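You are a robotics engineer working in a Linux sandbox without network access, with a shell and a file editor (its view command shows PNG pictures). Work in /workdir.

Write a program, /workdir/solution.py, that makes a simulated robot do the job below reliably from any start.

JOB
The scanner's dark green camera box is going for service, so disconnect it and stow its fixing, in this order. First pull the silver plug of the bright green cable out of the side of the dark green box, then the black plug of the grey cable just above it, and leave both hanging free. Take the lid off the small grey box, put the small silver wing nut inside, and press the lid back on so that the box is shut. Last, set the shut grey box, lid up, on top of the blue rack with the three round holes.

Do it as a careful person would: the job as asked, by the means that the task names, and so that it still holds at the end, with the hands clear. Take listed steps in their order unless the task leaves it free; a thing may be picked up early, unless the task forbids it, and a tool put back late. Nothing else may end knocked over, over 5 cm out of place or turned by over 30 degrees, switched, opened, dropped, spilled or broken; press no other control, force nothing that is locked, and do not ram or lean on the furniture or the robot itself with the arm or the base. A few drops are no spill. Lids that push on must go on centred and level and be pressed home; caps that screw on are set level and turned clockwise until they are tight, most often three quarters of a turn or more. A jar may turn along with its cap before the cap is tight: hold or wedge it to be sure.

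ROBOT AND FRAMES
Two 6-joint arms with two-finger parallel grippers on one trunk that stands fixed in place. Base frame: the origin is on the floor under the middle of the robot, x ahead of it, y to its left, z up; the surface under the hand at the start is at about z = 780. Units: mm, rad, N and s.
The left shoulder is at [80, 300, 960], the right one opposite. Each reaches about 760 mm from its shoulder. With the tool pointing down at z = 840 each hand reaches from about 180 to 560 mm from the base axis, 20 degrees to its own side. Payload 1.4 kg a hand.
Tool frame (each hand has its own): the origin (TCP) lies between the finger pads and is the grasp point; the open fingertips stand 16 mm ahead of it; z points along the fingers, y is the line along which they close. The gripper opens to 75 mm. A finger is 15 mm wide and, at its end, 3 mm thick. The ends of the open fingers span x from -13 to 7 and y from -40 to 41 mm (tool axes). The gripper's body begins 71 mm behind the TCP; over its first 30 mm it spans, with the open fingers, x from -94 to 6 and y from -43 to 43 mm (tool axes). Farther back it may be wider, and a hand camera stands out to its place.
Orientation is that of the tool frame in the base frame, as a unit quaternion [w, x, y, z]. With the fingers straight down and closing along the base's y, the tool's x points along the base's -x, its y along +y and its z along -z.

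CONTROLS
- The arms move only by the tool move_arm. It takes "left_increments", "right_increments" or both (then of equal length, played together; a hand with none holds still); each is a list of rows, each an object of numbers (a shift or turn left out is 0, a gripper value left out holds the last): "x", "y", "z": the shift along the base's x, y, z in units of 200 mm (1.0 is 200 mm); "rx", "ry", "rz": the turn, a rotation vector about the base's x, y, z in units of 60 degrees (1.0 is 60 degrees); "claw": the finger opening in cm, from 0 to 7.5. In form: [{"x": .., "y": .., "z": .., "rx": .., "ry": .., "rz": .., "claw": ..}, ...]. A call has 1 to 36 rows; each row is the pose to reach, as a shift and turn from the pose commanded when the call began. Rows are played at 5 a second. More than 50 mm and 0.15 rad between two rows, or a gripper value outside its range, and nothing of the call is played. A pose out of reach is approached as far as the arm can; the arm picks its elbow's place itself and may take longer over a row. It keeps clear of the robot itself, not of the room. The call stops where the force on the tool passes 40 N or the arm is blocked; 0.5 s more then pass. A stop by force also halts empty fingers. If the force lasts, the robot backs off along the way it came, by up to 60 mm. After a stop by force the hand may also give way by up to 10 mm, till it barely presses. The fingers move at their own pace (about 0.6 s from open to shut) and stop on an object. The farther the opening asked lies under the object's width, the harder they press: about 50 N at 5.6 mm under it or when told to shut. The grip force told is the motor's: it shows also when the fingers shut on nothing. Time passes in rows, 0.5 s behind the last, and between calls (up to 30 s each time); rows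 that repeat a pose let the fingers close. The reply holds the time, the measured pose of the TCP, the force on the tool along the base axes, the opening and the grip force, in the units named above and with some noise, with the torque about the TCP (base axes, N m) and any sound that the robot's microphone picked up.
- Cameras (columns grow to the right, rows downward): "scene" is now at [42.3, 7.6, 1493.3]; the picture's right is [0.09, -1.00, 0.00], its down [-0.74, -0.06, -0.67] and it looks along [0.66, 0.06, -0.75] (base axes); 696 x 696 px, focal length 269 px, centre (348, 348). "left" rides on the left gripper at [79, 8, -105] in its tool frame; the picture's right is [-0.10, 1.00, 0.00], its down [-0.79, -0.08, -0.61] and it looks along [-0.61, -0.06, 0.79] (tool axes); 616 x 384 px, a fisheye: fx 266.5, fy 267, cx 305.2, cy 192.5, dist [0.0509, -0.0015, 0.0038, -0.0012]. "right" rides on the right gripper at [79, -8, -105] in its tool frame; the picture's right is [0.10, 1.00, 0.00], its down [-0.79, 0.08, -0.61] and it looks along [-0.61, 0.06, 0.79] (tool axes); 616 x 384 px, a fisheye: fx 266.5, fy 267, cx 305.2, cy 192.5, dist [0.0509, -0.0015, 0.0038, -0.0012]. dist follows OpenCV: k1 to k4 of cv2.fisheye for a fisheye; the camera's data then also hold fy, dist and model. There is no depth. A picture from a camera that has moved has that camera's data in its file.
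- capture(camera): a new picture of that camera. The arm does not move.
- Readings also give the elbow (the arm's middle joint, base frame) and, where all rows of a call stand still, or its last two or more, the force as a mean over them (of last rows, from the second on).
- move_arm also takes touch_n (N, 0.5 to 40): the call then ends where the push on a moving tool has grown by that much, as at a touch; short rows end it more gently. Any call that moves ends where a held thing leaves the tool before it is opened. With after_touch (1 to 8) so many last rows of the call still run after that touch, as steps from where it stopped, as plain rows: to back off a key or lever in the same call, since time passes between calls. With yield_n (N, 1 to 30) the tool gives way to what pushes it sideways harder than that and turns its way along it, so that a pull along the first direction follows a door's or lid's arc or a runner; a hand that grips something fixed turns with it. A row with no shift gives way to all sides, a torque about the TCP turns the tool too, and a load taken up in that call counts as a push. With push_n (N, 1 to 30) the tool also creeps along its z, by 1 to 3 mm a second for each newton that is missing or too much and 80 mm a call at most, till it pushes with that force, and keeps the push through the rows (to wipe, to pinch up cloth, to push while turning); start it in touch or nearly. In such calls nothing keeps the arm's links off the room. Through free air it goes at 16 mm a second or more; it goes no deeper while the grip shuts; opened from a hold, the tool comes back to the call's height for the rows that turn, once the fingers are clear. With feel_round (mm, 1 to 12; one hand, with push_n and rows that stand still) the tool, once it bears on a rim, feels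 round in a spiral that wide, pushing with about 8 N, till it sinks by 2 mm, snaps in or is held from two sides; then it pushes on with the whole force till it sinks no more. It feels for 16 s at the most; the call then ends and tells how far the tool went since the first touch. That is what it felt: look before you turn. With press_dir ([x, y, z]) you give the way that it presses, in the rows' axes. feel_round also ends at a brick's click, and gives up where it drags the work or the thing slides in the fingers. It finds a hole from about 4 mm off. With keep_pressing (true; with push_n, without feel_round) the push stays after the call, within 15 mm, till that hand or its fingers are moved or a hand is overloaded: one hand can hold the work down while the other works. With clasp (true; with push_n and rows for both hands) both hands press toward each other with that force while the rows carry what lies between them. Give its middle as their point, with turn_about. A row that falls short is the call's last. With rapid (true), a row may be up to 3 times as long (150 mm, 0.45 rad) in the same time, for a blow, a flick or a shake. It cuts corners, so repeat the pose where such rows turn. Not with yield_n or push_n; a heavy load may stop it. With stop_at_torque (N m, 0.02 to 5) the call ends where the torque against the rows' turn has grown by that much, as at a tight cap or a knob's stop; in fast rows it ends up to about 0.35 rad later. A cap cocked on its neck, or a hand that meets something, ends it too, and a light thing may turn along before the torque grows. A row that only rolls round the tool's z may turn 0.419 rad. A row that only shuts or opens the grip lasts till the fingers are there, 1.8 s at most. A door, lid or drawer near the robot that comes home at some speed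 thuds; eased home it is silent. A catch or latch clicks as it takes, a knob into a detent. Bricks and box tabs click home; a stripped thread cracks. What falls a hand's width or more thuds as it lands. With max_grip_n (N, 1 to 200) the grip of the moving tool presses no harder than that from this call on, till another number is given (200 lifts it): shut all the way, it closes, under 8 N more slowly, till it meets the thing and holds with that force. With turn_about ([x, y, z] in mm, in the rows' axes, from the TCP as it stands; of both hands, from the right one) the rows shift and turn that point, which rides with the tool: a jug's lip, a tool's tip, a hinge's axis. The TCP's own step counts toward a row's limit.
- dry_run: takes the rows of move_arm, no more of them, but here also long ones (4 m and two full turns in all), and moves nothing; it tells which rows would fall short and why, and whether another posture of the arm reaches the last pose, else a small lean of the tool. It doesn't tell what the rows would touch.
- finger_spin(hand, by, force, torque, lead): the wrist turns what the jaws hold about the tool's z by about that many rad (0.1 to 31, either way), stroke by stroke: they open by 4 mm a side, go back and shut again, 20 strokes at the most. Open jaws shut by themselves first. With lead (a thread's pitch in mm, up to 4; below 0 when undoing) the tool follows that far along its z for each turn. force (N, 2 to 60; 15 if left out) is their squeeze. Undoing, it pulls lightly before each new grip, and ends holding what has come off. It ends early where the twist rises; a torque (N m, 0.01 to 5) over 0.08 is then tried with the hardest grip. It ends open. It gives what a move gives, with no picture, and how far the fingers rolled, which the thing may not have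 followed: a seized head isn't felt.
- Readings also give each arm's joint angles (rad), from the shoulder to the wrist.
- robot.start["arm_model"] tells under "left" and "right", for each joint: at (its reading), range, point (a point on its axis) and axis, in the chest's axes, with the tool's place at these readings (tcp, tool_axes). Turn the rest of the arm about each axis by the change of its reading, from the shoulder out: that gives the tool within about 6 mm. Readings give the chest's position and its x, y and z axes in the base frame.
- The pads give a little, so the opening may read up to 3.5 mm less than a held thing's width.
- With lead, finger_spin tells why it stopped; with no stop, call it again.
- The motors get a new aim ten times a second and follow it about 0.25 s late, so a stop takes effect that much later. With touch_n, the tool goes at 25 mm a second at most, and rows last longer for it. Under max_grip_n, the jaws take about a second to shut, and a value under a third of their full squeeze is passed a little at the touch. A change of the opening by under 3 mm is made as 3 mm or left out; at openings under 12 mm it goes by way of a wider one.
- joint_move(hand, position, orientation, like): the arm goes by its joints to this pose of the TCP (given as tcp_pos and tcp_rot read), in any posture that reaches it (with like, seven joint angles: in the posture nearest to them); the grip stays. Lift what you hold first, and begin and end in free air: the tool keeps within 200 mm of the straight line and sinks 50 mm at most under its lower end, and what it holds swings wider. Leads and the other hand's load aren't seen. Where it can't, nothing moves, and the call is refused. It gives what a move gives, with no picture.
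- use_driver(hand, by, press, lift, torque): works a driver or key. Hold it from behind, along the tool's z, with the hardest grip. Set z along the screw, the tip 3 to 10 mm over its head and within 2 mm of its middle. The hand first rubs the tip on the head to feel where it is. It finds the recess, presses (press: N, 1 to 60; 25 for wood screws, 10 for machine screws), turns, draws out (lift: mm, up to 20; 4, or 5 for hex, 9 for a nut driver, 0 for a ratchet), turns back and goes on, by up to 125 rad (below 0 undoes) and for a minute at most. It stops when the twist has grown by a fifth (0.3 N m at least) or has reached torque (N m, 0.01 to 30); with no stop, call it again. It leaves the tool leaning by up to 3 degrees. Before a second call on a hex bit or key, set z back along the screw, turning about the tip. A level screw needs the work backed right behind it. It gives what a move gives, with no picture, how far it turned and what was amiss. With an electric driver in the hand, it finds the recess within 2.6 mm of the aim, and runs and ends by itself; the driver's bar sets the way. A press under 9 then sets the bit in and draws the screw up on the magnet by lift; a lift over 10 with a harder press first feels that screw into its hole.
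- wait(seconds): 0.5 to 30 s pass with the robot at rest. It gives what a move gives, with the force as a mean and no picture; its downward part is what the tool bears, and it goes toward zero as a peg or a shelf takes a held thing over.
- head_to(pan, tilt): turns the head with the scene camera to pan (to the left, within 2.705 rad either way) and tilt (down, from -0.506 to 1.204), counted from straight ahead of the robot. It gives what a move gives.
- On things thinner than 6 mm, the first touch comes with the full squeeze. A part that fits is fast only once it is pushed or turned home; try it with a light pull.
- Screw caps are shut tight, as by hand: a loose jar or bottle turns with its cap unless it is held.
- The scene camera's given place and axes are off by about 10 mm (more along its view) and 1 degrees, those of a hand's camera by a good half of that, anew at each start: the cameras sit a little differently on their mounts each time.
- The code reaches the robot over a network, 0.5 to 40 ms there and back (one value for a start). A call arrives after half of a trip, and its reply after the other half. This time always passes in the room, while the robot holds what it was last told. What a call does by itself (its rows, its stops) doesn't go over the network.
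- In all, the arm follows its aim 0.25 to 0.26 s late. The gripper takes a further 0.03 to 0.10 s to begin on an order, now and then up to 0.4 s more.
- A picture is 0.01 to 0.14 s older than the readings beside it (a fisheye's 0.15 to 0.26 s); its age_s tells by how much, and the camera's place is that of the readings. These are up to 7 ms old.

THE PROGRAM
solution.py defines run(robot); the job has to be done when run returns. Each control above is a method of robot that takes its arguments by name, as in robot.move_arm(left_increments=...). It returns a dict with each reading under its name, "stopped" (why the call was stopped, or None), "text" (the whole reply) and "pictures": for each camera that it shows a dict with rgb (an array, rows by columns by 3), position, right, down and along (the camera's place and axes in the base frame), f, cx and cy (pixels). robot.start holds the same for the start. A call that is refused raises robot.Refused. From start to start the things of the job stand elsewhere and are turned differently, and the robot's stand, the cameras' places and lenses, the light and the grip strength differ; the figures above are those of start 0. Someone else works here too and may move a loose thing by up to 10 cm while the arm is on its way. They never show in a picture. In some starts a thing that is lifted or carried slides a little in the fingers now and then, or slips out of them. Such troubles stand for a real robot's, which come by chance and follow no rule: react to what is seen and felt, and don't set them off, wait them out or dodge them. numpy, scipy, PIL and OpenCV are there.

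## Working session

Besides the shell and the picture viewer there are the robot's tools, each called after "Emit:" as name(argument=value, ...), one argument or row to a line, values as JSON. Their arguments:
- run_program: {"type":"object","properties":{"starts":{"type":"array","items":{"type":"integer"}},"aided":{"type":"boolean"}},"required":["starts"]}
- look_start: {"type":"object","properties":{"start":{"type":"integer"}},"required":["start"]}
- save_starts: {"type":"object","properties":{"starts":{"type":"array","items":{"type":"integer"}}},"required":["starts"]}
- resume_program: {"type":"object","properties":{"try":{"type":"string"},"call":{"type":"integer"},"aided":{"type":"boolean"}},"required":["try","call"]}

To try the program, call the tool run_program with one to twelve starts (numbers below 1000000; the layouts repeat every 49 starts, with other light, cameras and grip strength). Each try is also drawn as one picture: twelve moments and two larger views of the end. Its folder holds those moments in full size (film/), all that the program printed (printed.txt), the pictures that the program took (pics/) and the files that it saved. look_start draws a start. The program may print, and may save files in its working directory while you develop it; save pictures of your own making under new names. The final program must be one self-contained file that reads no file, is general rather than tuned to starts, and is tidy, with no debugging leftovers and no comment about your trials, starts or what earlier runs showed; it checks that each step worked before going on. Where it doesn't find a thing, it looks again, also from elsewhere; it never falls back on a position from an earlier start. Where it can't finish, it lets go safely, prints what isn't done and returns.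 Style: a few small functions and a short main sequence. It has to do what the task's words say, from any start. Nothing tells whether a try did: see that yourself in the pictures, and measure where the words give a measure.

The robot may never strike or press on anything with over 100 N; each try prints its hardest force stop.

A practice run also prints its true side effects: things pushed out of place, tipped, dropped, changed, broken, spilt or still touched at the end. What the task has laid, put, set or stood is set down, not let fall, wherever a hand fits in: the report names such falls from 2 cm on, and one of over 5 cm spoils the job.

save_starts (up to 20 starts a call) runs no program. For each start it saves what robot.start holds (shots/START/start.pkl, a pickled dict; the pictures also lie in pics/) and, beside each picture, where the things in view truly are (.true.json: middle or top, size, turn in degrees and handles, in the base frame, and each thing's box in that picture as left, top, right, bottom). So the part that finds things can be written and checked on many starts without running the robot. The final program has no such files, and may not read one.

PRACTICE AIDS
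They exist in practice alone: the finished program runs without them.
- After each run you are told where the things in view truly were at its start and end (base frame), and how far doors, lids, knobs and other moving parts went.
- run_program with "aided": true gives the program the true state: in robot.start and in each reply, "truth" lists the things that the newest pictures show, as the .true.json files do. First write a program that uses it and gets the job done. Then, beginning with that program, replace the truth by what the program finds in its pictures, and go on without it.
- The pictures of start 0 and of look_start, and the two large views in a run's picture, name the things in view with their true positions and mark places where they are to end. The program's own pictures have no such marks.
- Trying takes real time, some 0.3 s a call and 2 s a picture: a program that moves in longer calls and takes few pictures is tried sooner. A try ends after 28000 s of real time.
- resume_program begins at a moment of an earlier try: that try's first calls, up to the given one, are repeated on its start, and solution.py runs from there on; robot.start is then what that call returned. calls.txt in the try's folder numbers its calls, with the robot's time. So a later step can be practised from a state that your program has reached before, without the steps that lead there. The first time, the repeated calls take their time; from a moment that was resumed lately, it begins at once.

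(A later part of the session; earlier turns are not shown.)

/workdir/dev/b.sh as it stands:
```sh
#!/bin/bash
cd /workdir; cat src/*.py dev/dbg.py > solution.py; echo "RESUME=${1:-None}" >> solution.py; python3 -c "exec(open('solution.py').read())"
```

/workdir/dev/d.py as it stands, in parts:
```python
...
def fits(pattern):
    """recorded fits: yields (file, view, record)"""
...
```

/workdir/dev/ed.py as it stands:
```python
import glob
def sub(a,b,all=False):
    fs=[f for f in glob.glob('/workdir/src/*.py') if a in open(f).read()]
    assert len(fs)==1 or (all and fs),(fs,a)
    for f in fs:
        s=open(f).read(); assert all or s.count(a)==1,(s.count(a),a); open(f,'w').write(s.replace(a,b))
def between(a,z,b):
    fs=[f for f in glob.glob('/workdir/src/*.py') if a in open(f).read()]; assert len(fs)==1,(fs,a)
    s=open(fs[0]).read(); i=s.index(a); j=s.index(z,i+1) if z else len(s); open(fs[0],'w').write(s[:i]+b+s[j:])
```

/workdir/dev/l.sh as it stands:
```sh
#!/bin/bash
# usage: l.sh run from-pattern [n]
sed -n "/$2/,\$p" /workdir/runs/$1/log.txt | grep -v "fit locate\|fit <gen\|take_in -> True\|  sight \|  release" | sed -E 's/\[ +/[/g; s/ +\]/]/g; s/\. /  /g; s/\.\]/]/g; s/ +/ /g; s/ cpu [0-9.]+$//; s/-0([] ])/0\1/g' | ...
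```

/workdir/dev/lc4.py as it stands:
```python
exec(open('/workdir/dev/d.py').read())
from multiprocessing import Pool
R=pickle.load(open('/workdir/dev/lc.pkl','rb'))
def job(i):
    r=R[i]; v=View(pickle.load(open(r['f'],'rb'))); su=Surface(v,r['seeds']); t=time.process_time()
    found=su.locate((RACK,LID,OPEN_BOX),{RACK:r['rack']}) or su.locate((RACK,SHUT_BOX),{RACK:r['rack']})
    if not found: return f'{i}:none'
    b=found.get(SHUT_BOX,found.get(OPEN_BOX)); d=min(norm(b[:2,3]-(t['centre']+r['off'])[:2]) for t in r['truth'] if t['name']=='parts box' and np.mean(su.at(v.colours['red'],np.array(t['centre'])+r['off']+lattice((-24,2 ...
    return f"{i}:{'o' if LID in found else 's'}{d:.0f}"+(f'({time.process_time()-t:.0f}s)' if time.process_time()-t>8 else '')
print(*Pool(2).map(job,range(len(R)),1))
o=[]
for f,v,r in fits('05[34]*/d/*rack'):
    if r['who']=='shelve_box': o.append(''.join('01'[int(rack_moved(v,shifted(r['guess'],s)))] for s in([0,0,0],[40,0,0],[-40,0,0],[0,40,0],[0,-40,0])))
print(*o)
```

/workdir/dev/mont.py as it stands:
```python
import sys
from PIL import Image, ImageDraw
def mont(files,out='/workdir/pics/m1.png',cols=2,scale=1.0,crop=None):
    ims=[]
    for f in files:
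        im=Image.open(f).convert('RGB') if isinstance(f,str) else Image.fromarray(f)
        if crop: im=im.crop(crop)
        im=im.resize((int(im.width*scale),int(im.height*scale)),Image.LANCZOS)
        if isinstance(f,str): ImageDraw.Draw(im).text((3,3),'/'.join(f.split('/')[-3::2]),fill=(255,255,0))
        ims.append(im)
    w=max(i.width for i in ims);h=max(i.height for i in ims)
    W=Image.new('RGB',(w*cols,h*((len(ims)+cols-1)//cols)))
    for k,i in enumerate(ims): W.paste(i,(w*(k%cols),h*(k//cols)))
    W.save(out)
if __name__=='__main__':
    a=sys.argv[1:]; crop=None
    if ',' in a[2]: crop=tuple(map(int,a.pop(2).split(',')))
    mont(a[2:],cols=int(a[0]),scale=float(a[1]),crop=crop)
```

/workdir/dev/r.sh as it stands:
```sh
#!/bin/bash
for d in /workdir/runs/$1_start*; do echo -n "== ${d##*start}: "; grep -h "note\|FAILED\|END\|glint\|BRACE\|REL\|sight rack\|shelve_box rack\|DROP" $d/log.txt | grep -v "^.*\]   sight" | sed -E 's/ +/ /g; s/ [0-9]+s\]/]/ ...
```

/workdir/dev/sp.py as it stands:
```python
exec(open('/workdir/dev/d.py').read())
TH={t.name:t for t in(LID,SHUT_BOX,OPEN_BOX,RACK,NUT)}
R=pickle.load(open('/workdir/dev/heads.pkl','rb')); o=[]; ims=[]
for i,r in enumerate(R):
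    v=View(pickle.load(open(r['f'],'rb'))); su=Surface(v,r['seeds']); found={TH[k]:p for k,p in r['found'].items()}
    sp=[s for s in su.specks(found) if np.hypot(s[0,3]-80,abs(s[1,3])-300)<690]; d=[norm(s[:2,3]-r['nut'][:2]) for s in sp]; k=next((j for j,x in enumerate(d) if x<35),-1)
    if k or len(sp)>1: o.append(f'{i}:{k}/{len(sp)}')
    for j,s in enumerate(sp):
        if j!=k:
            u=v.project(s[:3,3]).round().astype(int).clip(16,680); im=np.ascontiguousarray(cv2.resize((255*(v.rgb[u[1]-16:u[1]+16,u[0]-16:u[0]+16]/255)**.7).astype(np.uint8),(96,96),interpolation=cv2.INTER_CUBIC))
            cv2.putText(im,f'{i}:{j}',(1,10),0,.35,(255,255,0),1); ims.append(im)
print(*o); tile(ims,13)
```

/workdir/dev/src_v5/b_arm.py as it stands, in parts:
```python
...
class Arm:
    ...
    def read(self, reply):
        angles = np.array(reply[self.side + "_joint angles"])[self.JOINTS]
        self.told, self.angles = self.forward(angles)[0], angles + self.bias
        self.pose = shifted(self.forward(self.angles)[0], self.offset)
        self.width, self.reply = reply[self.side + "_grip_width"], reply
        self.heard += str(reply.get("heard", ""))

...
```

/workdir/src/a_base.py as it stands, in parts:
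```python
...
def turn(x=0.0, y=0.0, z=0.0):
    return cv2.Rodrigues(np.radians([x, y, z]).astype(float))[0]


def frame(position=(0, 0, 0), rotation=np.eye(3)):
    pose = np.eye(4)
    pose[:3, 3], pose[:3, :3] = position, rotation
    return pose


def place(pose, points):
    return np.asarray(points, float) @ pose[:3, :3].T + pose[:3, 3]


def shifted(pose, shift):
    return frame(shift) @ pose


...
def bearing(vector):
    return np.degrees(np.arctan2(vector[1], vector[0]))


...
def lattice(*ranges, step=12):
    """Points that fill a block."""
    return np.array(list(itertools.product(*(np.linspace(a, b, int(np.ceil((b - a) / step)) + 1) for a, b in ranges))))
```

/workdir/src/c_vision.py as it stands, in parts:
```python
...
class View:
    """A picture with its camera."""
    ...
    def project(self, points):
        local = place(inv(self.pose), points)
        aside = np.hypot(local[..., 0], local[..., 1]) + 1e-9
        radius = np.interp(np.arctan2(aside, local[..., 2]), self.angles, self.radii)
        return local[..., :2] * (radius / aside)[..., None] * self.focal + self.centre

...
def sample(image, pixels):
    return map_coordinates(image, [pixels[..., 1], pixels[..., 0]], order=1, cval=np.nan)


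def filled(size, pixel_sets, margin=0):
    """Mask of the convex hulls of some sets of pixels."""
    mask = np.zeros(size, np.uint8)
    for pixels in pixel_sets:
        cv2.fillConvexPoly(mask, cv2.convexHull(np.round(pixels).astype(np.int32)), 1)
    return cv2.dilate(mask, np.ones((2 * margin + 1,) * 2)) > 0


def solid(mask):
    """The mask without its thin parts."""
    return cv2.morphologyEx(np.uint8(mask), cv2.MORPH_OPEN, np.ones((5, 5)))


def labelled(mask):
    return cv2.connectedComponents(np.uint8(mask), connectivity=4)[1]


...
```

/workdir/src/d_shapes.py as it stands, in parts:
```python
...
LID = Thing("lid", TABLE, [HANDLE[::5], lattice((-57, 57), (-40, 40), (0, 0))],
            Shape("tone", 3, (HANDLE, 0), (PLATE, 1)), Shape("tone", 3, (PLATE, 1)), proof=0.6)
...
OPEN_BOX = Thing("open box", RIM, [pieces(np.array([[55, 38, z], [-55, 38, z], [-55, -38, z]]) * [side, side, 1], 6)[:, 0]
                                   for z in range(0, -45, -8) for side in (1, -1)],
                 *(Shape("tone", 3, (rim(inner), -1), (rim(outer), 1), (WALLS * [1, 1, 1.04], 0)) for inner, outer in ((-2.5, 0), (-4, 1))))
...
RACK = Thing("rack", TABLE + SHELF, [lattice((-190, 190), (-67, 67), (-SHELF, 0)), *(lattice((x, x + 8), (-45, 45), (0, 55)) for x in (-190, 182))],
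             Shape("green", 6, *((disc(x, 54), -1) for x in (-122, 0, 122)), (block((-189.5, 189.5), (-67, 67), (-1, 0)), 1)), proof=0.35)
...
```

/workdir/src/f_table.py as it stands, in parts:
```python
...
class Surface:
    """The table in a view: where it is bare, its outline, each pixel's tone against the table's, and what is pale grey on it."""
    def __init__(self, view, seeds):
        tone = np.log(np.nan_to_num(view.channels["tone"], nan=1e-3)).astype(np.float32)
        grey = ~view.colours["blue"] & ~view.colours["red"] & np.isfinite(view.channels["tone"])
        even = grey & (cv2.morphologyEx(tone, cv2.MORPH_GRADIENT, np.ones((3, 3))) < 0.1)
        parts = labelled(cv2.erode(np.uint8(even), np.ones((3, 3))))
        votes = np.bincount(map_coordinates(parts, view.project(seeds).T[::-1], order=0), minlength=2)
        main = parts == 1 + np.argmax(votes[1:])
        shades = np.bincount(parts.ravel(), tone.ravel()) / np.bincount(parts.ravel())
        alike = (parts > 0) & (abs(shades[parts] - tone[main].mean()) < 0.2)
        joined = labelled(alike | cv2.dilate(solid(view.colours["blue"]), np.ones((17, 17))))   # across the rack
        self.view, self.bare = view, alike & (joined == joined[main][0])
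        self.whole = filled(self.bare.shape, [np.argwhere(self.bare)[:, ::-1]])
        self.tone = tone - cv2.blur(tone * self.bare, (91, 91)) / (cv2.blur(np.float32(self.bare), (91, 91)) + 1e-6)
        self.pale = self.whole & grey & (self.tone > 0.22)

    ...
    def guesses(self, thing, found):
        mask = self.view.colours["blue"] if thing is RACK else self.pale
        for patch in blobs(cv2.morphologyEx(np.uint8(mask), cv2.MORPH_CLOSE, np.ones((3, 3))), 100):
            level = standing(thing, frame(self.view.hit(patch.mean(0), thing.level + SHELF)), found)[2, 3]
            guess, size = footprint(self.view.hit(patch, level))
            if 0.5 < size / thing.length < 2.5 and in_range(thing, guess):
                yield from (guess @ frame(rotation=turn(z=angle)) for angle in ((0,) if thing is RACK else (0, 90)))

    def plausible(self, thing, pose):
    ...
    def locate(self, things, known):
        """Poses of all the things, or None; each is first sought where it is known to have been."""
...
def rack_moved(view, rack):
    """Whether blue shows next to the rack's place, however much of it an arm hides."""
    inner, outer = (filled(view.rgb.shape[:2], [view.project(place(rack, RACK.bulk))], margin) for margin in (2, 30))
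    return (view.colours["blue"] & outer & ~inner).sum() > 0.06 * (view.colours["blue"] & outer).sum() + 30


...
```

View /workdir/pics/m1.png

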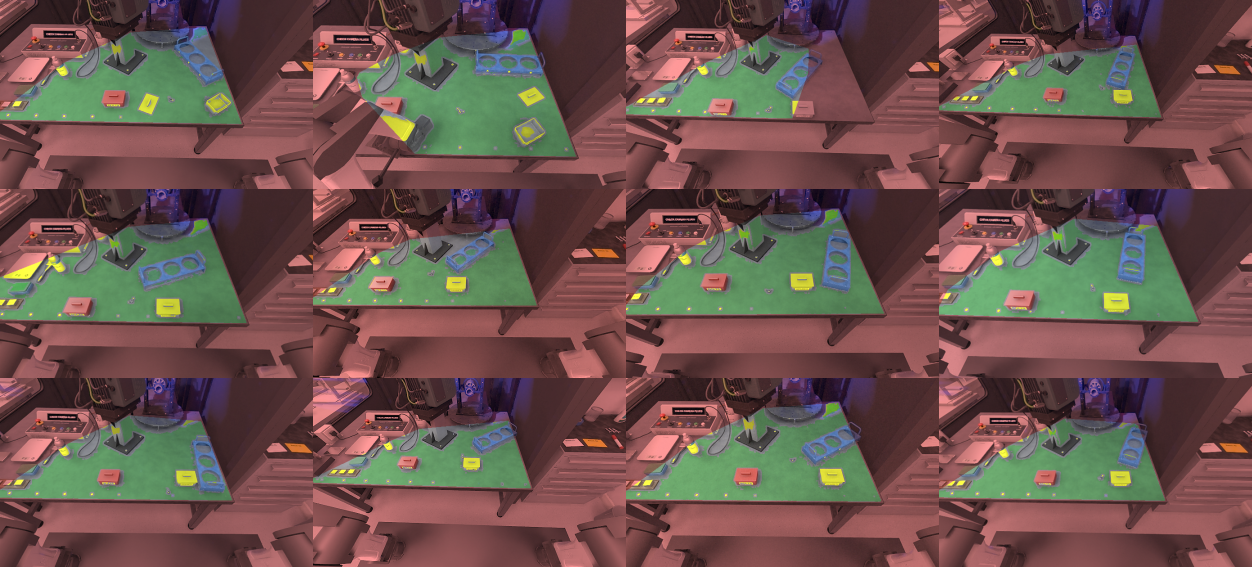

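```bash
cd /workdir; cat > dev/lc7.py <<'E'
exec(open('/workdir/dev/d.py').read())
R=pickle.load(open('/workdir/dev/lc.pkl','rb'))+pickle.load(open('/workdir/dev/heads.pkl','rb')); seen=set()
for i,r in enumerate(R):
    view=View(pickle.load(open(r['f'],'rb'))); seeds=r['seeds']
    tone = np.log(view.channels["tone"]).astype(np.float32)
    even = ~view.colours["blue"] & ~view.colours["red"] & (cv2.morphologyEx(tone, cv2.MORPH_GRADIENT, np.ones((3, 3))) < 0.1)
    parts = labelled(cv2.erode(np.uint8(even), np.ones((3, 3))))
    m=1+np.argmax(np.bincount(map_coordinates(parts, view.project(seeds).T[::-1], order=0), minlength=2)[1:])
    n=np.bincount(parts.ravel()); sh = np.bincount(parts.ravel(), tone.ravel()) / n
    rack=r['rack'] if 'rack' in r else r['found']['rack']
    br=(cv2.dilate(solid(view.colours["blue"]), np.ones((17, 17)))>0)&filled(tone.shape,[view.project(place(rack,RACK.bulk))],10)
    sc=r['scanner']; F=frame(sc[:3,3]*[1,1,0],turn(z=bearing(sc[:3,0])+30))
    w=np.nanmedian(sample(tone,view.project(place(F,lattice((0,300),(-900,-820),(780,780))))))-sh[m]
    L=[(int(n[l]),round(float(sh[l]-sh[m]),2)) for l in np.unique(parts[br]) if l not in(0,m) and n[l]>1200]; s=r['f'].split('/')[3].split('start')[1]
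    if (s,len(L)) not in seen: seen.add((s,len(L))); print(f's{s} wall {w:.2f}',L or '',end='; ')
E
python3 dev/lc7.py
```

```text
s0 wall -1.00 ; s1 wall -1.00 ; s11 wall -0.98 [(2018, -0.26)]; s15 wall -1.09 [(15438, -0.21)]; s15 wall -1.00 ; s17 wall -1.01 [(51979, -0.79)]; s19 wall -0.99 ; s20 wall -0.96 [(54085, -0.68)]; s5 wall -1.00 [(42768, -0.73)]; s8 wall -0.98 [(46288, -0.72)]; s9 wall -0.92 [(54787, -0.67), (2258, -0.06)]; s18 wall -1.01 [(51263, -0.76)]; s21 wall -1.01 [(52780, -0.78)]; s22 wall -1.00 ; s23 wall -0.95 ; s23 wall -0.96 [(1847, -0.29)]; s24 wall -0.96 [(50172, -0.69)]; s25 wall -0.95 ; s26 wall -0.99 ; s13 wall -0.80 [(1326, -0.33), (1358, -0.3)]; s13 wall -0.11 [(1341, -0.33)]; s16 wall -1.02 [(46198, -0.79), (2210, -0.31)]; s2 wall -1.01 [(52552, -0.81), (1949, -0.21)]; s29 wall -0.89 ; s3 wall -1.02 [(48141, -0.75)]; s31 wall -0.98 ; s4 wall -0.96 ; s10 wall -1.00 ; s12 wall -1.13 [(46797, -0.88)]; s14 wall -1.00 ; s6 wall -0.95 ; s7 wall -1.01 [(1362, -0.3)]; 
```

```bash
cd /workdir; python3 - <<'E'
import sys; sys.path.insert(0,'dev')
from ed import *
sub('''        shades = np.bincount(parts.ravel(), tone.ravel()) / np.bincount(parts.ravel())
        alike = (parts > 0) & (abs(shades[parts] - tone[main].mean()) < 0.2)
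''','''        shade = (np.bincount(parts.ravel(), tone.ravel()) / np.bincount(parts.ravel()))[parts] - tone[main].mean()
        alike = (parts > 0) & (-0.45 < shade) & (shade < 0.25)
''')
E
cat >> dev/lc4.py <<'E'
def share(view,rack):
    inner, outer = (filled(view.rgb.shape[:2], [view.project(place(rack, RACK.bulk))], margin) for margin in (2, 30))
    return int((view.colours["blue"] & outer & ~inner).sum()), int((view.colours["blue"] & outer).sum())
for f,v,r in fits('05[34]*/d/*rack'):
    if r['who']=='shelve_box': print(share(v,r['guess']),[share(v,shifted(r['guess'],s))[0] for s in([40,0,0],[-40,0,0],[0,40,0],[0,-40,0],[70,0,0],[-70,0,0],[0,70,0],[0,-70,0])])
E
time OMP_NUM_THREADS=1 OPENBLAS_NUM_THREADS=1 python3 dev/lc4.py; python3 dev/sp.py
```

```text
0:s7 1:o8 2:o8 3:s4 4:o0 5:o0 6:s2 7:s5(19s) 8:s2 9:o4 10:s1 11:o8 12:o8 13:o8 14:s9 15:s9 16:s7 17:o11 18:s10 19:s10 20:s9 21:s4 22:o10 23:o10 24:s11 25:s6(12s) 26:s8(10s) 27:o10 28:s12 29:s12 30:s12 31:s12 32:s9(8s) 33:o8 34:s9 35:s7 36:s3(11s) 37:o4 38:o4 39:s5 40:s6(11s) 41:s2(9s) 42:s2 43:o2 44:o2 45:s1(9s) 46:s6(8s) 47:s7 48:o6 49:o5 50:s6(11s) 51:s3 52:o5 53:o5 54:s3 55:s5 56:s2 57:o3 58:s2 59:s5 60:s7 61:o10 62:o10 63:s9 64:s2 65:s10 66:o10(9s) 67:o9(9s) 68:s10 69:s8 70:o9(9s) 71:o8(13s) 72:s11(10s) 73:s5(16s) 74:s6(13s) 75:none 76:o5 77:s6 78:s8(15s) 79:s8 80:o3 81:o5 82:s4 83:s6(11s) 84:s4 85:o5 86:o5 87:s4 88:s19(17s) 89:o18(12s) 90:s10(17s) 91:s4 92:o3 93:o3 94:s3 95:s7(10s) 96:s10 97:o9(11s) 98:s10(14s)
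01011 00011 01111 01011 01011 01011 01011 01011 00001 00001 00001 00001
(0, 859) [146, 1, 269, 263, 519, 129, 408, 381]
(0, 979) [78, 25, 106, 100, 270, 89, 286, 312]
(0, 1248) [189, 107, 152, 336, 815, 257, 616, 599]
(0, 1949) [617, 69, 485, 762, 1133, 344, 695, 1188]
(0, 999) [155, 16, 314, 331, 568, 212, 450, 463]
(0, 1883) [415, 17, 335, 494, 812, 94, 611, 974]
(0, 2673) [215, 40, 310, 392, 1446, 584, 570, 541]
(0, 1022) [162, 66, 142, 247, 663, 193, 501, 479]
(0, 1090) [0, 9, 0, 214, 329, 276, 11, 318]
(0, 1879) [29, 94, 4, 298, 960, 402, 94, 622]
(0, 1714) [11, 7, 34, 348, 719, 394, 94, 506]
(0, 911) [0, 9, 0, 223, 478, 95, 0, 397]
2:0/2 6:0/2 8:0/2 14:1/2 39:1/2 40:1/2 49:0/3 52:-1/0 72:0/2 73:0/3 74:0/3
real	5m31.638s
user	10m8.685s
sys	0m9.583s
```

```bash
cd /workdir; python3 - <<'E'
import sys; sys.path.insert(0,'dev')
from ed import *
sub('''                yield from (guess @ frame(rotation=turn(z=angle)) for angle in ((0,) if thing is RACK else (0, 90)))
''','''                spare = (size - thing.length) / 2 * (size > 1.6 * thing.length)   # two things may form one patch
                for angle, x in itertools.product((0, 90, 45, 135) if spare else (0, 90), sorted({-spare, spare})):
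                    yield guess @ frame([x, 0, 0], turn(z=angle))
''')
sub('''.sum() > 0.06 * (view.colours["blue"] & outer).sum() + 30''','''.sum() > 70''')
E
cat > dev/lc8.py <<'E'
exec(open('/workdir/dev/d.py').read())
R=pickle.load(open('/workdir/dev/lc.pkl','rb'))+pickle.load(open('/workdir/dev/heads.pkl','rb')); o=[]
for i,r in enumerate(R):
    view=View(pickle.load(open(r['f'],'rb'))); rack=r['rack'] if 'rack' in r else r['found']['rack']
    inner, outer = (filled(view.rgb.shape[:2], [view.project(place(rack, RACK.bulk))], margin) for margin in (2, 30))
    n=int((view.colours["blue"] & outer & ~inner).sum())
    if n>3: o.append((i,n,int((solid(view.colours["blue"]) & outer & ~inner).sum())))
    if i==75: print({k.name:v[:3,3].round() for k,v in Surface(view,r['seeds']).locate((RACK,LID,OPEN_BOX),{}).items()},r['truth'][0]['centre'],r['truth'][-1]['centre'],r['off'])
print(o)
E
python3 dev/lc8.py; dev/b.sh
```

```text
{'rack': array([ 649., -192.,  826.]), 'lid': array([ 503., -289.,  780.]), 'open box': array([ 431., -151.,  825.])} [439.0, -149.0, 802.0] [439.0, -149.0, 802.0] [-12.8  -0.6   0. ]
[]
```

Emit:
run_program(
  starts=[28,30,32,33,34,2,5,13,29,16],
  aided=true,
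)

```text
start 28: the program ran to its end; ended at 422 s after 310 calls; force stops 0; side effects: none; picture: runs/056_start28/film.png
truly, at the start (base frame, mm): data plug middle [650.0, 276.0, 1226.0], turned -120.0 degrees; trigger plug middle [659.0, 281.0, 1268.0], turned -120.0 degrees; parts box middle [488.0, 0.0, 802.0], turned -90.0 degrees; wing nut middle [519.0, 135.0, 790.0], turned -16.0 degrees; blue component rack middle [733.0, -139.0, 830.0], turned -106.0 degrees; parts box lid middle [488.0, 450.0, 835.0], turned -90.0 degrees; parts box middle [488.0, 450.0, 802.0], turned -90.0 degrees; parts box lid middle [488.0, 0.0, 835.0], turned -90.0 degrees; black scanner lead middle [762.0, 497.0, 937.0]; black link cable middle [707.0, 439.0, 1161.0]; green data cable middle [654.0, 341.0, 1241.0]; camera box data socket middle [679.0, 259.0, 1226.0], slid to -0.0 (shut 0.0, open 0.0)
truly, at the end (base frame, mm): data plug middle [653.0, 295.0, 1178.0], turned -128.0 degrees; trigger plug middle [652.0, 288.0, 1237.0], turned -131.0 degrees; parts box middle [710.0, -200.0, 848.0], turned -75.0 degrees; wing nut middle [712.0, -203.0, 840.0], turned -146.0 degrees; blue component rack middle [733.0, -139.0, 830.0], turned -105.0 degrees; parts box lid middle [488.0, 450.0, 835.0], turned -90.0 degrees
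truly, parts that move: camera box data socket slides from 0 (shut) to 0 (open) mm: -0 at the start, -0 to -0 on the way, 0 at the end; camera box trigger socket slides from 0 (shut) to 0 (open) mm: 0 at the start, 0 to 0 on the way, 0 at the end
The job is done.

start 30: the program ran to its end; ended at 373 s after 265 calls; force stops 0; side effects: none; picture: runs/056_start30/film.png
truly, at the start (base frame, mm): data plug middle [650.0, 226.0, 1226.0], turned -120.0 degrees; trigger plug middle [659.0, 231.0, 1268.0], turned -120.0 degrees; parts box middle [460.0, 72.0, 802.0], turned -90.0 degrees; wing nut middle [409.0, 160.0, 790.0], turned 158.0 degrees; blue component rack middle [716.0, -156.0, 830.0], turned -119.0 degrees; parts box lid middle [460.0, 522.0, 835.0], turned -90.0 degrees; parts box lid middle [460.0, 72.0, 835.0], turned -90.0 degrees; parts box middle [460.0, 522.0, 802.0], turned -90.0 degrees; black scanner lead middle [762.0, 447.0, 937.0]; spray can button middle [655.0, 615.0, 927.0], slid to -0.0 (shut 0.0, open 4.0); matting spray can middle [655.0, 615.0, 848.0], turned -90.0 degrees; black link cable middle [707.0, 389.0, 1161.0]; green data cable middle [654.0, 291.0, 1241.0]
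truly, at the end (base frame, mm): data plug middle [653.0, 245.0, 1178.0], turned -128.0 degrees; trigger plug middle [656.0, 237.0, 1241.0], turned -124.0 degrees; parts box middle [694.0, -207.0, 848.0], turned -179.0 degrees; blue component rack middle [716.0, -156.0, 830.0], turned -119.0 degrees; parts box lid middle [460.0, 522.0, 835.0], turned -90.0 degrees; parts box middle [460.0, 522.0, 802.0], turned -90.0 degrees
truly, parts that move: spray can button slides from 0 (shut) to 4 (open) mm: -0 at the start, -0 to -0 on the way, -0 at the end; camera box data socket slides from 0 (shut) to 0 (open) mm: -0 at the start, -0 to -0 on the way, 0 at the end; camera box trigger socket slides from 0 (shut) to 0 (open) mm: 0 at the start, 0 to 0 on the way, 0 at the end
The job is done.

start 32: the program ran to its end; ended at 452 s after 305 calls; force stops 0; side effects: none; picture: runs/056_start32/film.png
truly, at the start (base frame, mm): data plug middle [650.0, 226.0, 1226.0], turned -120.0 degrees; trigger plug middle [659.0, 231.0, 1268.0], turned -120.0 degrees; parts box middle [403.0, -50.0, 802.0], turned -90.0 degrees; wing nut middle [481.0, 75.0, 790.0], turned -72.0 degrees; blue component rack middle [648.0, -63.0, 830.0], turned -103.0 degrees; parts box lid middle [403.0, 400.0, 835.0], turned -90.0 degrees; parts box middle [403.0, 400.0, 802.0], turned -90.0 degrees; parts box lid middle [403.0, -50.0, 835.0], turned -90.0 degrees; black scanner lead middle [762.0, 447.0, 937.0]; matting spray can middle [655.0, 615.0, 848.0], turned -90.0 degrees; spray can button middle [655.0, 615.0, 927.0], slid to -0.0 (shut 0.0, open 4.0); black link cable middle [707.0, 389.0, 1161.0]; green data cable middle [654.0, 291.0, 1241.0]
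truly, at the end (base frame, mm): data plug middle [653.0, 245.0, 1178.0], turned -128.0 degrees; trigger plug middle [656.0, 236.0, 1242.0], turned -125.0 degrees; parts box middle [633.0, -123.0, 848.0], turned -63.0 degrees; wing nut middle [632.0, -122.0, 840.0], turned 7.0 degrees; blue component rack middle [648.0, -63.0, 830.0], turned -103.0 degrees; parts box lid middle [403.0, 400.0, 835.0], turned -90.0 degrees; parts box middle [403.0, 400.0, 802.0], turned -90.0 degrees; gauge block middle [420.0, 770.0, 794.0], turned -85.0 degrees
truly, parts that move: spray can button slides from 0 (shut) to 4 (open) mm: -0 at the start, -0 to -0 on the way, -0 at the end; camera box data socket slides from 0 (shut) to 0 (open) mm: -0 at the start, -0 to -0 on the way, 0 at the end; camera box trigger socket slides from 0 (shut) to 0 (open) mm: 0 at the start, 0 to 0 on the way, 0 at the end
The job is done.

start 33: the program ran to its end; ended at 372 s after 297 calls; force stops 0; side effects: none; picture: runs/056_start33/film.png
truly, at the start (base frame, mm): data plug middle [700.0, 226.0, 1226.0], turned -120.0 degrees; trigger plug middle [709.0, 231.0, 1268.0], turned -120.0 degrees; parts box middle [510.0, 22.0, 802.0], turned -90.0 degrees; wing nut middle [426.0, 230.0, 790.0], turned 151.0 degrees; blue component rack middle [776.0, -206.0, 830.0], turned 171.0 degrees; parts box lid middle [510.0, 472.0, 835.0], turned -90.0 degrees; parts box middle [510.0, 472.0, 802.0], turned -90.0 degrees; parts box lid middle [510.0, 22.0, 835.0], turned -90.0 degrees; black scanner lead middle [812.0, 447.0, 937.0]; spray can button middle [705.0, 615.0, 927.0], slid to -0.0 (shut 0.0, open 4.0); matting spray can middle [705.0, 615.0, 848.0],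 turned -90.0 degrees
truly, at the end (base frame, mm): data plug middle [703.0, 245.0, 1178.0], turned -128.0 degrees; trigger plug middle [706.0, 236.0, 1242.0], turned -125.0 degrees; parts box middle [718.0, -207.0, 848.0], turned -148.0 degrees; blue component rack middle [776.0, -206.0, 830.0], turned 171.0 degrees
truly, parts that move: spray can button slides from 0 (shut) to 4 (open) mm: -0 at the start, -0 to -0 on the way, -0 at the end; camera box data socket slides from 0 (shut) to 0 (open) mm: -0 at the start, -0 to -0 on the way, 0 at the end; camera box trigger socket slides from 0 (shut) to 0 (open) mm: 0 at the start, 0 to 0 on the way, 0 at the end
The job is done.

start 34: the program ran to its end; ended at 376 s after 288 calls; force stops 0; side effects: none; picture: runs/056_start34/film.png
truly, at the start (base frame, mm): data plug middle [600.0, 226.0, 1226.0], turned -120.0 degrees; trigger plug middle [609.0, 231.0, 1268.0], turned -120.0 degrees; parts box middle [410.0, -80.0, 802.0], turned -90.0 degrees; wing nut middle [479.0, 134.0, 790.0], turned 164.0 degrees; blue component rack middle [565.0, -302.0, 830.0], turned 23.0 degrees; parts box lid middle [410.0, 370.0, 835.0], turned -90.0 degrees; parts box middle [410.0, 370.0, 802.0], turned -90.0 degrees; parts box lid middle [410.0, -80.0, 835.0], turned -90.0 degrees; black scanner lead middle [712.0, 447.0, 937.0]; spray can button middle [605.0, 615.0, 927.0], slid to -0.0 (shut 0.0, open 4.0); matting spray can middle [605.0, 615.0, 848.0], turned -90.0 degrees; black link cable middle [657.0, 389.0, 1161.0]; green data cable middle [604.0, 291.0, 1241.0]; camera box data socket middle [629.0, 209.0, 1226.0], slid to -0.0 (shut 0.0, open 0.0); grey trigger cable middle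 [604.0, 282.0, 1270.0]
truly, at the end (base frame, mm): data plug middle [602.0, 245.0, 1178.0], turned -129.0 degrees; trigger plug middle [606.0, 236.0, 1243.0], turned -125.0 degrees; parts box middle [508.0, -328.0, 848.0], turned -76.0 degrees; wing nut middle [513.0, -327.0, 840.0], turned 14.0 degrees; blue component rack middle [565.0, -302.0, 830.0], turned 23.0 degrees; gauge block middle [370.0, 770.0, 794.0], turned -85.0 degrees; parts box lid middle [410.0, 370.0, 835.0], turned -90.0 degrees; gauge block middle [370.0, 835.0, 791.0], turned -89.0 degrees; gauge block tray middle [370.0, 835.0, 784.0], turned -90.0 degrees; parts box middle [410.0, 370.0, 802.0], turned -90.0 degrees
truly, parts that move: spray can button slides from 0 (shut) to 4 (open) mm: -0 at the start, -0 to -0 on the way, -0 at the end; camera box data socket slides from 0 (shut) to 0 (open) mm: -0 at the start, -0 to -0 on the way, 0 at the end; camera box trigger socket slides from 0 (shut) to 0 (open) mm: 0 at the start, 0 to 0 on the way, 0 at the end
The job is done.

start 2: the program ran to its end; ended at 367 s after 263 calls; force stops 0; side effects: none; picture: runs/056_start2/film.png
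truly, at the start (base frame, mm): data plug middle [650.0, 226.0, 1226.0], turned -120.0 degrees; trigger plug middle [659.0, 231.0, 1268.0], turned -120.0 degrees; parts box middle [460.0, -205.0, 802.0], turned -90.0 degrees; wing nut middle [472.0, -71.0, 790.0], turned 54.0 degrees; blue component rack middle [780.0, -261.0, 830.0], turned -153.0 degrees; parts box lid middle [460.0, 245.0, 835.0], turned -90.0 degrees; parts box middle [460.0, 245.0, 802.0], turned -90.0 degrees; parts box lid middle [460.0, -205.0, 835.0], turned -90.0 degrees; black scanner lead middle [762.0, 447.0, 937.0]; spray can button middle [655.0, 615.0, 927.0], slid to -0.0 (shut 0.0, open 4.0); matting spray can middle [655.0, 615.0, 848.0], turned -90.0 degrees; black link cable middle [707.0, 389.0, 1161.0]; green data cable middle [654.0, 291.0, 1241.0]
truly, at the end (base frame, mm): data plug middle [653.0, 245.0, 1178.0], turned -128.0 degrees; trigger plug middle [652.0, 237.0, 1239.0], turned -130.0 degrees; parts box middle [732.0, -287.0, 848.0], turned -113.0 degrees; wing nut middle [730.0, -289.0, 840.0], turned -8.0 degrees; blue component rack middle [780.0, -261.0, 830.0], turned -153.0 degrees; gauge block middle [420.0, 770.0, 794.0], turned -85.0 degrees; gauge block middle [420.0, 835.0, 791.0], turned -89.0 degrees
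truly, parts that move: spray can button slides from 0 (shut) to 4 (open) mm: -0 at the start, -0 to -0 on the way, -0 at the end; camera box data socket slides from 0 (shut) to 0 (open) mm: -0 at the start, -0 to -0 on the way, 0 at the end; camera box trigger socket slides from 0 (shut) to 0 (open) mm: 0 at the start, 0 to 0 on the way, 0 at the end
The job is done.

start 5: the program ran to its end; ended at 445 s after 316 calls; force stops 0; side effects: none; picture: runs/056_start5/film.png
truly, at the start (base frame, mm): data plug middle [700.0, 276.0, 1226.0], turned -120.0 degrees; trigger plug middle [709.0, 281.0, 1268.0], turned -120.0 degrees; parts box middle [550.0, 0.0, 802.0], turned -90.0 degrees; blue component rack middle [831.0, -197.0, 830.0], turned 125.0 degrees; parts box lid middle [550.0, 450.0, 835.0], turned -90.0 degrees; parts box middle [550.0, 450.0, 802.0], turned -90.0 degrees; parts box lid middle [550.0, 0.0, 835.0], turned -90.0 degrees
truly, at the end (base frame, mm): data plug middle [702.0, 295.0, 1178.0], turned -129.0 degrees; trigger plug middle [706.0, 286.0, 1243.0], turned -125.0 degrees; parts box middle [768.0, -165.0, 848.0], turned -76.0 degrees; wing nut middle [766.0, -168.0, 840.0], turned -165.0 degrees; blue component rack middle [831.0, -197.0, 830.0], turned 124.0 degrees
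truly, parts that move: camera box data socket slides from 0 (shut) to 0 (open) mm: -0 at the start, -0 to -0 on the way, 0 at the end; camera box trigger socket slides from 0 (shut) to 0 (open) mm: 0 at the start, 0 to 0 on the way, 0 at the end
The job is done.

start 13: the program ran to its end; ended at 379 s after 286 calls; force stops 0; side effects: none; picture: runs/056_start13/film.png
truly, at the start (base frame, mm): data plug middle [655.0, -335.0, 1226.0], turned -165.0 degrees; trigger plug middle [665.0, -338.0, 1268.0], turned -165.0 degrees; parts box middle [366.0, -436.0, 802.0], turned -135.0 degrees; wing nut middle [477.0, -320.0, 790.0], turned -57.0 degrees; blue component rack middle [511.0, -663.0, 830.0], turned 47.0 degrees; parts box lid middle [366.0, -436.0, 835.0], turned -135.0 degrees; parts box lid middle [684.0, -118.0, 835.0], turned -135.0 degrees; parts box middle [684.0, -118.0, 802.0], turned -135.0 degrees; camera box data socket middle [663.0, -368.0, 1226.0], slid to -0.0 (shut 0.0, open 0.0)
truly, at the end (base frame, mm): data plug middle [670.0, -323.0, 1177.0], turned -174.0 degrees; trigger plug middle [685.0, -333.0, 1238.0], turned -146.0 degrees; parts box middle [555.0, -620.0, 848.0], turned -112.0 degrees; wing nut middle [555.0, -620.0, 840.0], turned -41.0 degrees; blue component rack middle [511.0, -663.0, 830.0], turned 47.0 degrees
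truly, parts that move: camera box data socket slides from 0 (shut) to 0 (open) mm: -0 at the start, -0 to -0 on the way, 0 at the end; camera box trigger socket slides from 0 (shut) to 0 (open) mm: 0 at the start, 0 to 0 on the way, 0 at the end; spray can button slides from 0 (shut) to 4 (open) mm: -0 at the start, -0 to -0 on the way, -0 at the end; turning ring rack turns from 0 (shut) to 180 (open) degrees: -0 at the start, -0 to -0 on the way, -0 at the end
Could not pull the black plug: a pose is out of the right arm's reach
The job is done.

start 29: the program ran to its end; ended at 382 s after 289 calls; force stops 0; side effects: none; picture: runs/056_start29/film.png
truly, at the start (base frame, mm): data plug middle [335.0, 655.0, 1226.0], turned -75.0 degrees; trigger plug middle [338.0, 665.0, 1268.0], turned -75.0 degrees; parts box middle [419.0, 348.0, 802.0], turned -45.0 degrees; wing nut middle [296.0, 419.0, 790.0], turned -110.0 degrees; blue component rack middle [735.0, 352.0, 830.0], turned 42.0 degrees; parts box lid middle [419.0, 348.0, 835.0], turned -45.0 degrees
truly, at the end (base frame, mm): data plug middle [323.0, 670.0, 1178.0], turned -84.0 degrees; trigger plug middle [332.0, 666.0, 1242.0], turned -80.0 degrees; parts box middle [698.0, 309.0, 848.0], turned -99.0 degrees; blue component rack middle [735.0, 352.0, 830.0], turned 42.0 degrees; parts box lid middle [100.0, 666.0, 835.0], turned -45.0 degrees; parts box middle [100.0, 666.0, 802.0], turned -45.0 degrees
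truly, parts that move: camera box data socket slides from 0 (shut) to 0 (open) mm: -0 at the start, -0 to -0 on the way, 0 at the end; camera box trigger socket slides from 0 (shut) to 0 (open) mm: 0 at the start, 0 to 0 on the way, 0 at the end; spray can button slides from 0 (shut) to 4 (open) mm: -0 at the start, -0 to -0 on the way, -0 at the end
Could not take the lid off the box: a move ended early: stopped in row 4 (left hand): the held thing left the tool; the commanded pose is now the measured one
The job is done.

start 16: the program ran to its end; ended at 779 s after 600 calls; force stops 0; side effects: none; picture: runs/056_start16/film.png
truly, at the start (base frame, mm): data plug middle [650.0, 276.0, 1226.0], turned -120.0 degrees; trigger plug middle [659.0, 281.0, 1268.0], turned -120.0 degrees; parts box middle [460.0, -136.0, 802.0], turned -90.0 degrees; wing nut middle [518.0, -110.0, 790.0], turned 90.0 degrees; blue component rack middle [717.0, -244.0, 830.0], turned 74.0 degrees; parts box lid middle [460.0, 314.0, 835.0], turned -90.0 degrees; parts box middle [460.0, 314.0, 802.0], turned -90.0 degrees; parts box lid middle [460.0, -136.0, 835.0], turned -90.0 degrees; black scanner lead middle [762.0, 497.0, 937.0]; black link cable middle [707.0, 439.0, 1161.0]; green data cable middle [654.0, 341.0, 1241.0]; camera box data socket middle [679.0, 259.0, 1226.0], slid to -0.0 (shut 0.0, open 0.0)
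truly, at the end (base frame, mm): data plug middle [652.0, 295.0, 1178.0], turned -129.0 degrees; trigger plug middle [656.0, 287.0, 1242.0], turned -124.0 degrees; parts box middle [457.0, 46.0, 802.0], turned -138.0 degrees; wing nut middle [432.0, -96.0, 790.0], turned 32.0 degrees; blue component rack middle [717.0, -244.0, 830.0], turned 74.0 degrees
truly, parts that move: camera box data socket slides from 0 (shut) to 0 (open) mm: -0 at the start, -0 to -0 on the way, 0 at the end; camera box trigger socket slides from 0 (shut) to 0 (open) mm: 0 at the start, 0 to 0 on the way, 0 at the end; spray can button slides from 0 (shut) to 4 (open) mm: -0 at the start, -0 to -0 on the way, -0 at the end; bench scale tare button slides from 0 (shut) to 2 (open) mm: -0 at the start, -0 to -0 on the way, -0 at the end
Could not put the wing nut in the box: the wing nut is not in the box
Could not put the wing nut in the box: the wing nut is not in the box
Could not put the wing nut in the box: the wing nut is not in the box
Could not put the wing nut in the box: the wing nut is not in the box
Could not put the wing nut in the box: the wing nut is not in the box
Not done: put the wing nut in the box; press the lid on; set the box on the rack
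```

```bash
cd /workdir; dev/r.sh 056
```

```text
== 13: pop pop [35] F "a pose is out of the right arm's reach" pop B6 g0.12  g0.76  [ 0 -1 1] snap rack 0.66 [ 4 -10 2] [286] END cpu 37 
== 16: pop pop pop B4 g0.06  g0.03  [190] F 'the wing nut is not in the box' g0.16  g0.07  g0.06  [290] F 'the wing nut is not in the box' g0.16  g0.07  g0.07  [393] F 'the wing nut is not in the box' g0.17  g0.07  g0.05  [493] F 'the wing nut is not in the box' g0.15  g0.06  g0.07  [592] F 'the wing nut is not in the box' [600] END cpu 103 
== 2: pop pop pop B1 g0.10  g0.53  [-1 0 0] snap rack 0.64 [ 4 -8 1] [263] END cpu 61 
== 28: pop pop pop B6 g0.15  g0.14  g0.64  [-1 0 0] snap rack 0.72 [-3 -9 3 ] [310] END cpu 61 
== 29: pop pop [60] note  4 (left hand): the held thing left the tool None [] [60] F ' 4 (left hand): the held thing left the tool' pop B4 g0.14  g0.65  [-1 0 0] snap rack 0.73 [ 5 -5 0] [289] END cpu 32 
== 30: pop pop pop B6 g0.17  g0.69  [-1 0 1] snap rack 0.69 [ -7 -10 4] [265] END cpu 61 
== 32: pop pop pop B1 g0.12  g0.09  g0.57  [0 1 1] snap rack 0.62 [7 3 0] [305] END cpu 104 
== 33: pop pop pop B7 g0.25  g0.80  [ 3 -1 1] snap rack 0.62 [20 -7 11] [297] END cpu 32 
== 34: pop pop pop B4 g0.15  g0.10  g0.69  [ 0 -1 0] snap rack 0.77 [ 2 0 -4] [288] END cpu 41 
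== 5: pop pop pop B3 g0.05  g0.10  g0.66  [ 1 -1 1] snap rack 0.75 [ 0 -1 1] [316] END cpu 70 
```

```bash
cd /workdir; dev/l.sh 056_start16 "STEP put" 50; ls runs/056_start16/d | grep nut.jpg | head
```

```text
[106 158s] STEP put the wing nut in the box
[118 177s] fit sight openbox q=0.84 [1.9 -1.5 0.8] [-0.7 2.2 -0.7] at [458 41 826] -139
[118 177s] glint [455.7 42.7 825] [0 0 -138.7] -> 0.06 
[124 182s] nut s=0.75 [3 0 0] at [514 -115 780] 88
[124 182s] find_nut 40 -> [513.7 -115.1 780] [0 0 88] 
[124 182s] cheapest 45 -> ([-4.9 1.3 17.9] [180 25 165], [425 -100 780] [0 0 45]) 
[129 188s] nut s=1.29 [0 -3 0] at [514 -118 780] 88
[129 188s] find_nut 20 -> [513.7 -118.1 780] [0 0 88] 
[136 194s] close_on right wing nut [3 0 18.3] [-173.1 -24.1 163.5] (1, 42) -> | now [512.1 -123.3 794.3] [179.9 25 -107.1] w 12.8 
[143 203s] set_down right [425 -100 780] [0 0 45] -> | now [422.2 -101 794.6] [-180 25.4 -149.9] w 12.8 
[153 216s] TRUE nut [434, -94, 790] 47.0 0
[160 230s] fit sight openbox q=0.85 [-1 1 -1.6] [-0.4 -0.3 0.2] at [455 44 823] -139
[160 230s] glint [455.7 42.7 825] [0 0 -138.7] -> 0.03 
[165 234s] nut s=0.69 [-1 0 0] at [433 -99 780] 44
[165 234s] find_nut 40 -> [432.6 -98.6 780] [0 0 44] 
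[165 234s] cheapest 45 -> ([-5.1 0 17.9] [180 25 180], [425 -100 780] [0 0 30]) 
[170 239s] nut s=1.24 [0 0 0] at [433 -99 780] 44
[170 239s] find_nut 20 -> [432.6 -98.6 780] [0 0 44] 
[180 248s] close_on right wing nut [3 0 18.3] [180 -25 180] (1, 42) -> | now [428.6 -101.4 797.9] [-179.8 25 -136] w 11.5 
[186 254s] set_down right [425 -100 780] [0 0 30] -> | now [422.7 -101.1 798.2] [-179.8 25.4 -150.2] w 11.5 
[190 259s] FAILED Failed('the wing nut is not in the box') ['stow_nut']
[190 259s] STEP let go
[197 269s] STEP put the wing nut in the box
[200 271s] TRUE nut [430, -95, 790] 31.0 0
[207 284s] fit sight openbox q=0.83 [1.2 11.5 -0.5] [1.8 2.4 1.5] at [457 54 825] -137
[207 284s] glint [455.9 42.8 825] [0 0 -138.7] -> 0.16 
[212 293s] TRUE lid [480, 576, 790] -55.0 0
[221 308s] fit sight openbox q=0.86 [1.3 -1.7 -0.4] [-0.6 2.1 -0.6] at [457 41 825] -139
[221 308s] glint [456 42.7 825] [0 0 -138.7] -> 0.07 
[228 314s] nut s=0.79 [-2 0 0] at [428 -99 780] 28
[228 314s] find_nut 40 -> [427.5 -99.5 780] [0 0 28] 
[228 314s] cheapest 45 -> ([-5.1 0 17.9] [180 25 180], [425 -100 780] [0 0 30]) 
[233 319s] nut s=1.02 [-1 1 0] at [427 -98 780] 28
[233 319s] find_nut 20 -> [426.5 -98.5 780] [0 0 28] 
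[238 324s] close_on right wing nut [3 0 18.3] [180 -25 180] (1, 42) -> | now [423.1 -100.1 796.2] [-179.9 25.1 -151.9] w 11.5 
[245 331s] set_down right [425 -100 780] [0 0 30] -> | now [421.9 -102.2 795.6] [-179.9 25.4 -150] w 11.5 
[255 344s] TRUE nut [429, -97, 790] 32.0 0
[262 358s] fit sight openbox q=0.85 [1.2 -0.2 1] [-0.3 -0.3 0] at [457 42 826] -139
[262 358s] glint [455.7 42.6 825] [0 0 -138.7] -> 0.06 
[267 363s] nut s=0.72 [-4 1 0] at [426 -102 780] 32
[267 363s] find_nut 40 -> [425.5 -101.8 780] [0 0 32] 
[267 363s] cheapest 45 -> ([-5.1 0 17.9] [180 25 180], [425 -100 780] [0 0 30]) 
[272 368s] nut s=0.81 [-1 0 0] at [425 -102 780] 28
[272 368s] find_nut 20 -> [424.5 -101.8 780] [0 0 28] 
[280 376s] close_on right wing nut [3 0 18.3] [180 -25 180] (1, 42) -> | now [419.9 -104.4 798.3] [-179.9 25.4 -147.9] w 11.5 
[286 382s] set_down right [425 -100 780] [0 0 30] -> | now [421.3 -101.7 797.9] [-180 25.5 -150.3] w 11.5 
[290 386s] FAILED Failed('the wing nut is not in the box') ['stow_nut']
[290 386s] STEP let go
[297 396s] STEP put the wing nut in the box
[300 398s] TRUE nut [432, -96, 790] 30.0 0
124_24nut.jpg
129_25nut.jpg
165_32nut.jpg
170_33nut.jpg
228_46nut.jpg
233_47nut.jpg
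267_54nut.jpg
272_55nut.jpg
325_68nut.jpg
330_69nut.jpg
```

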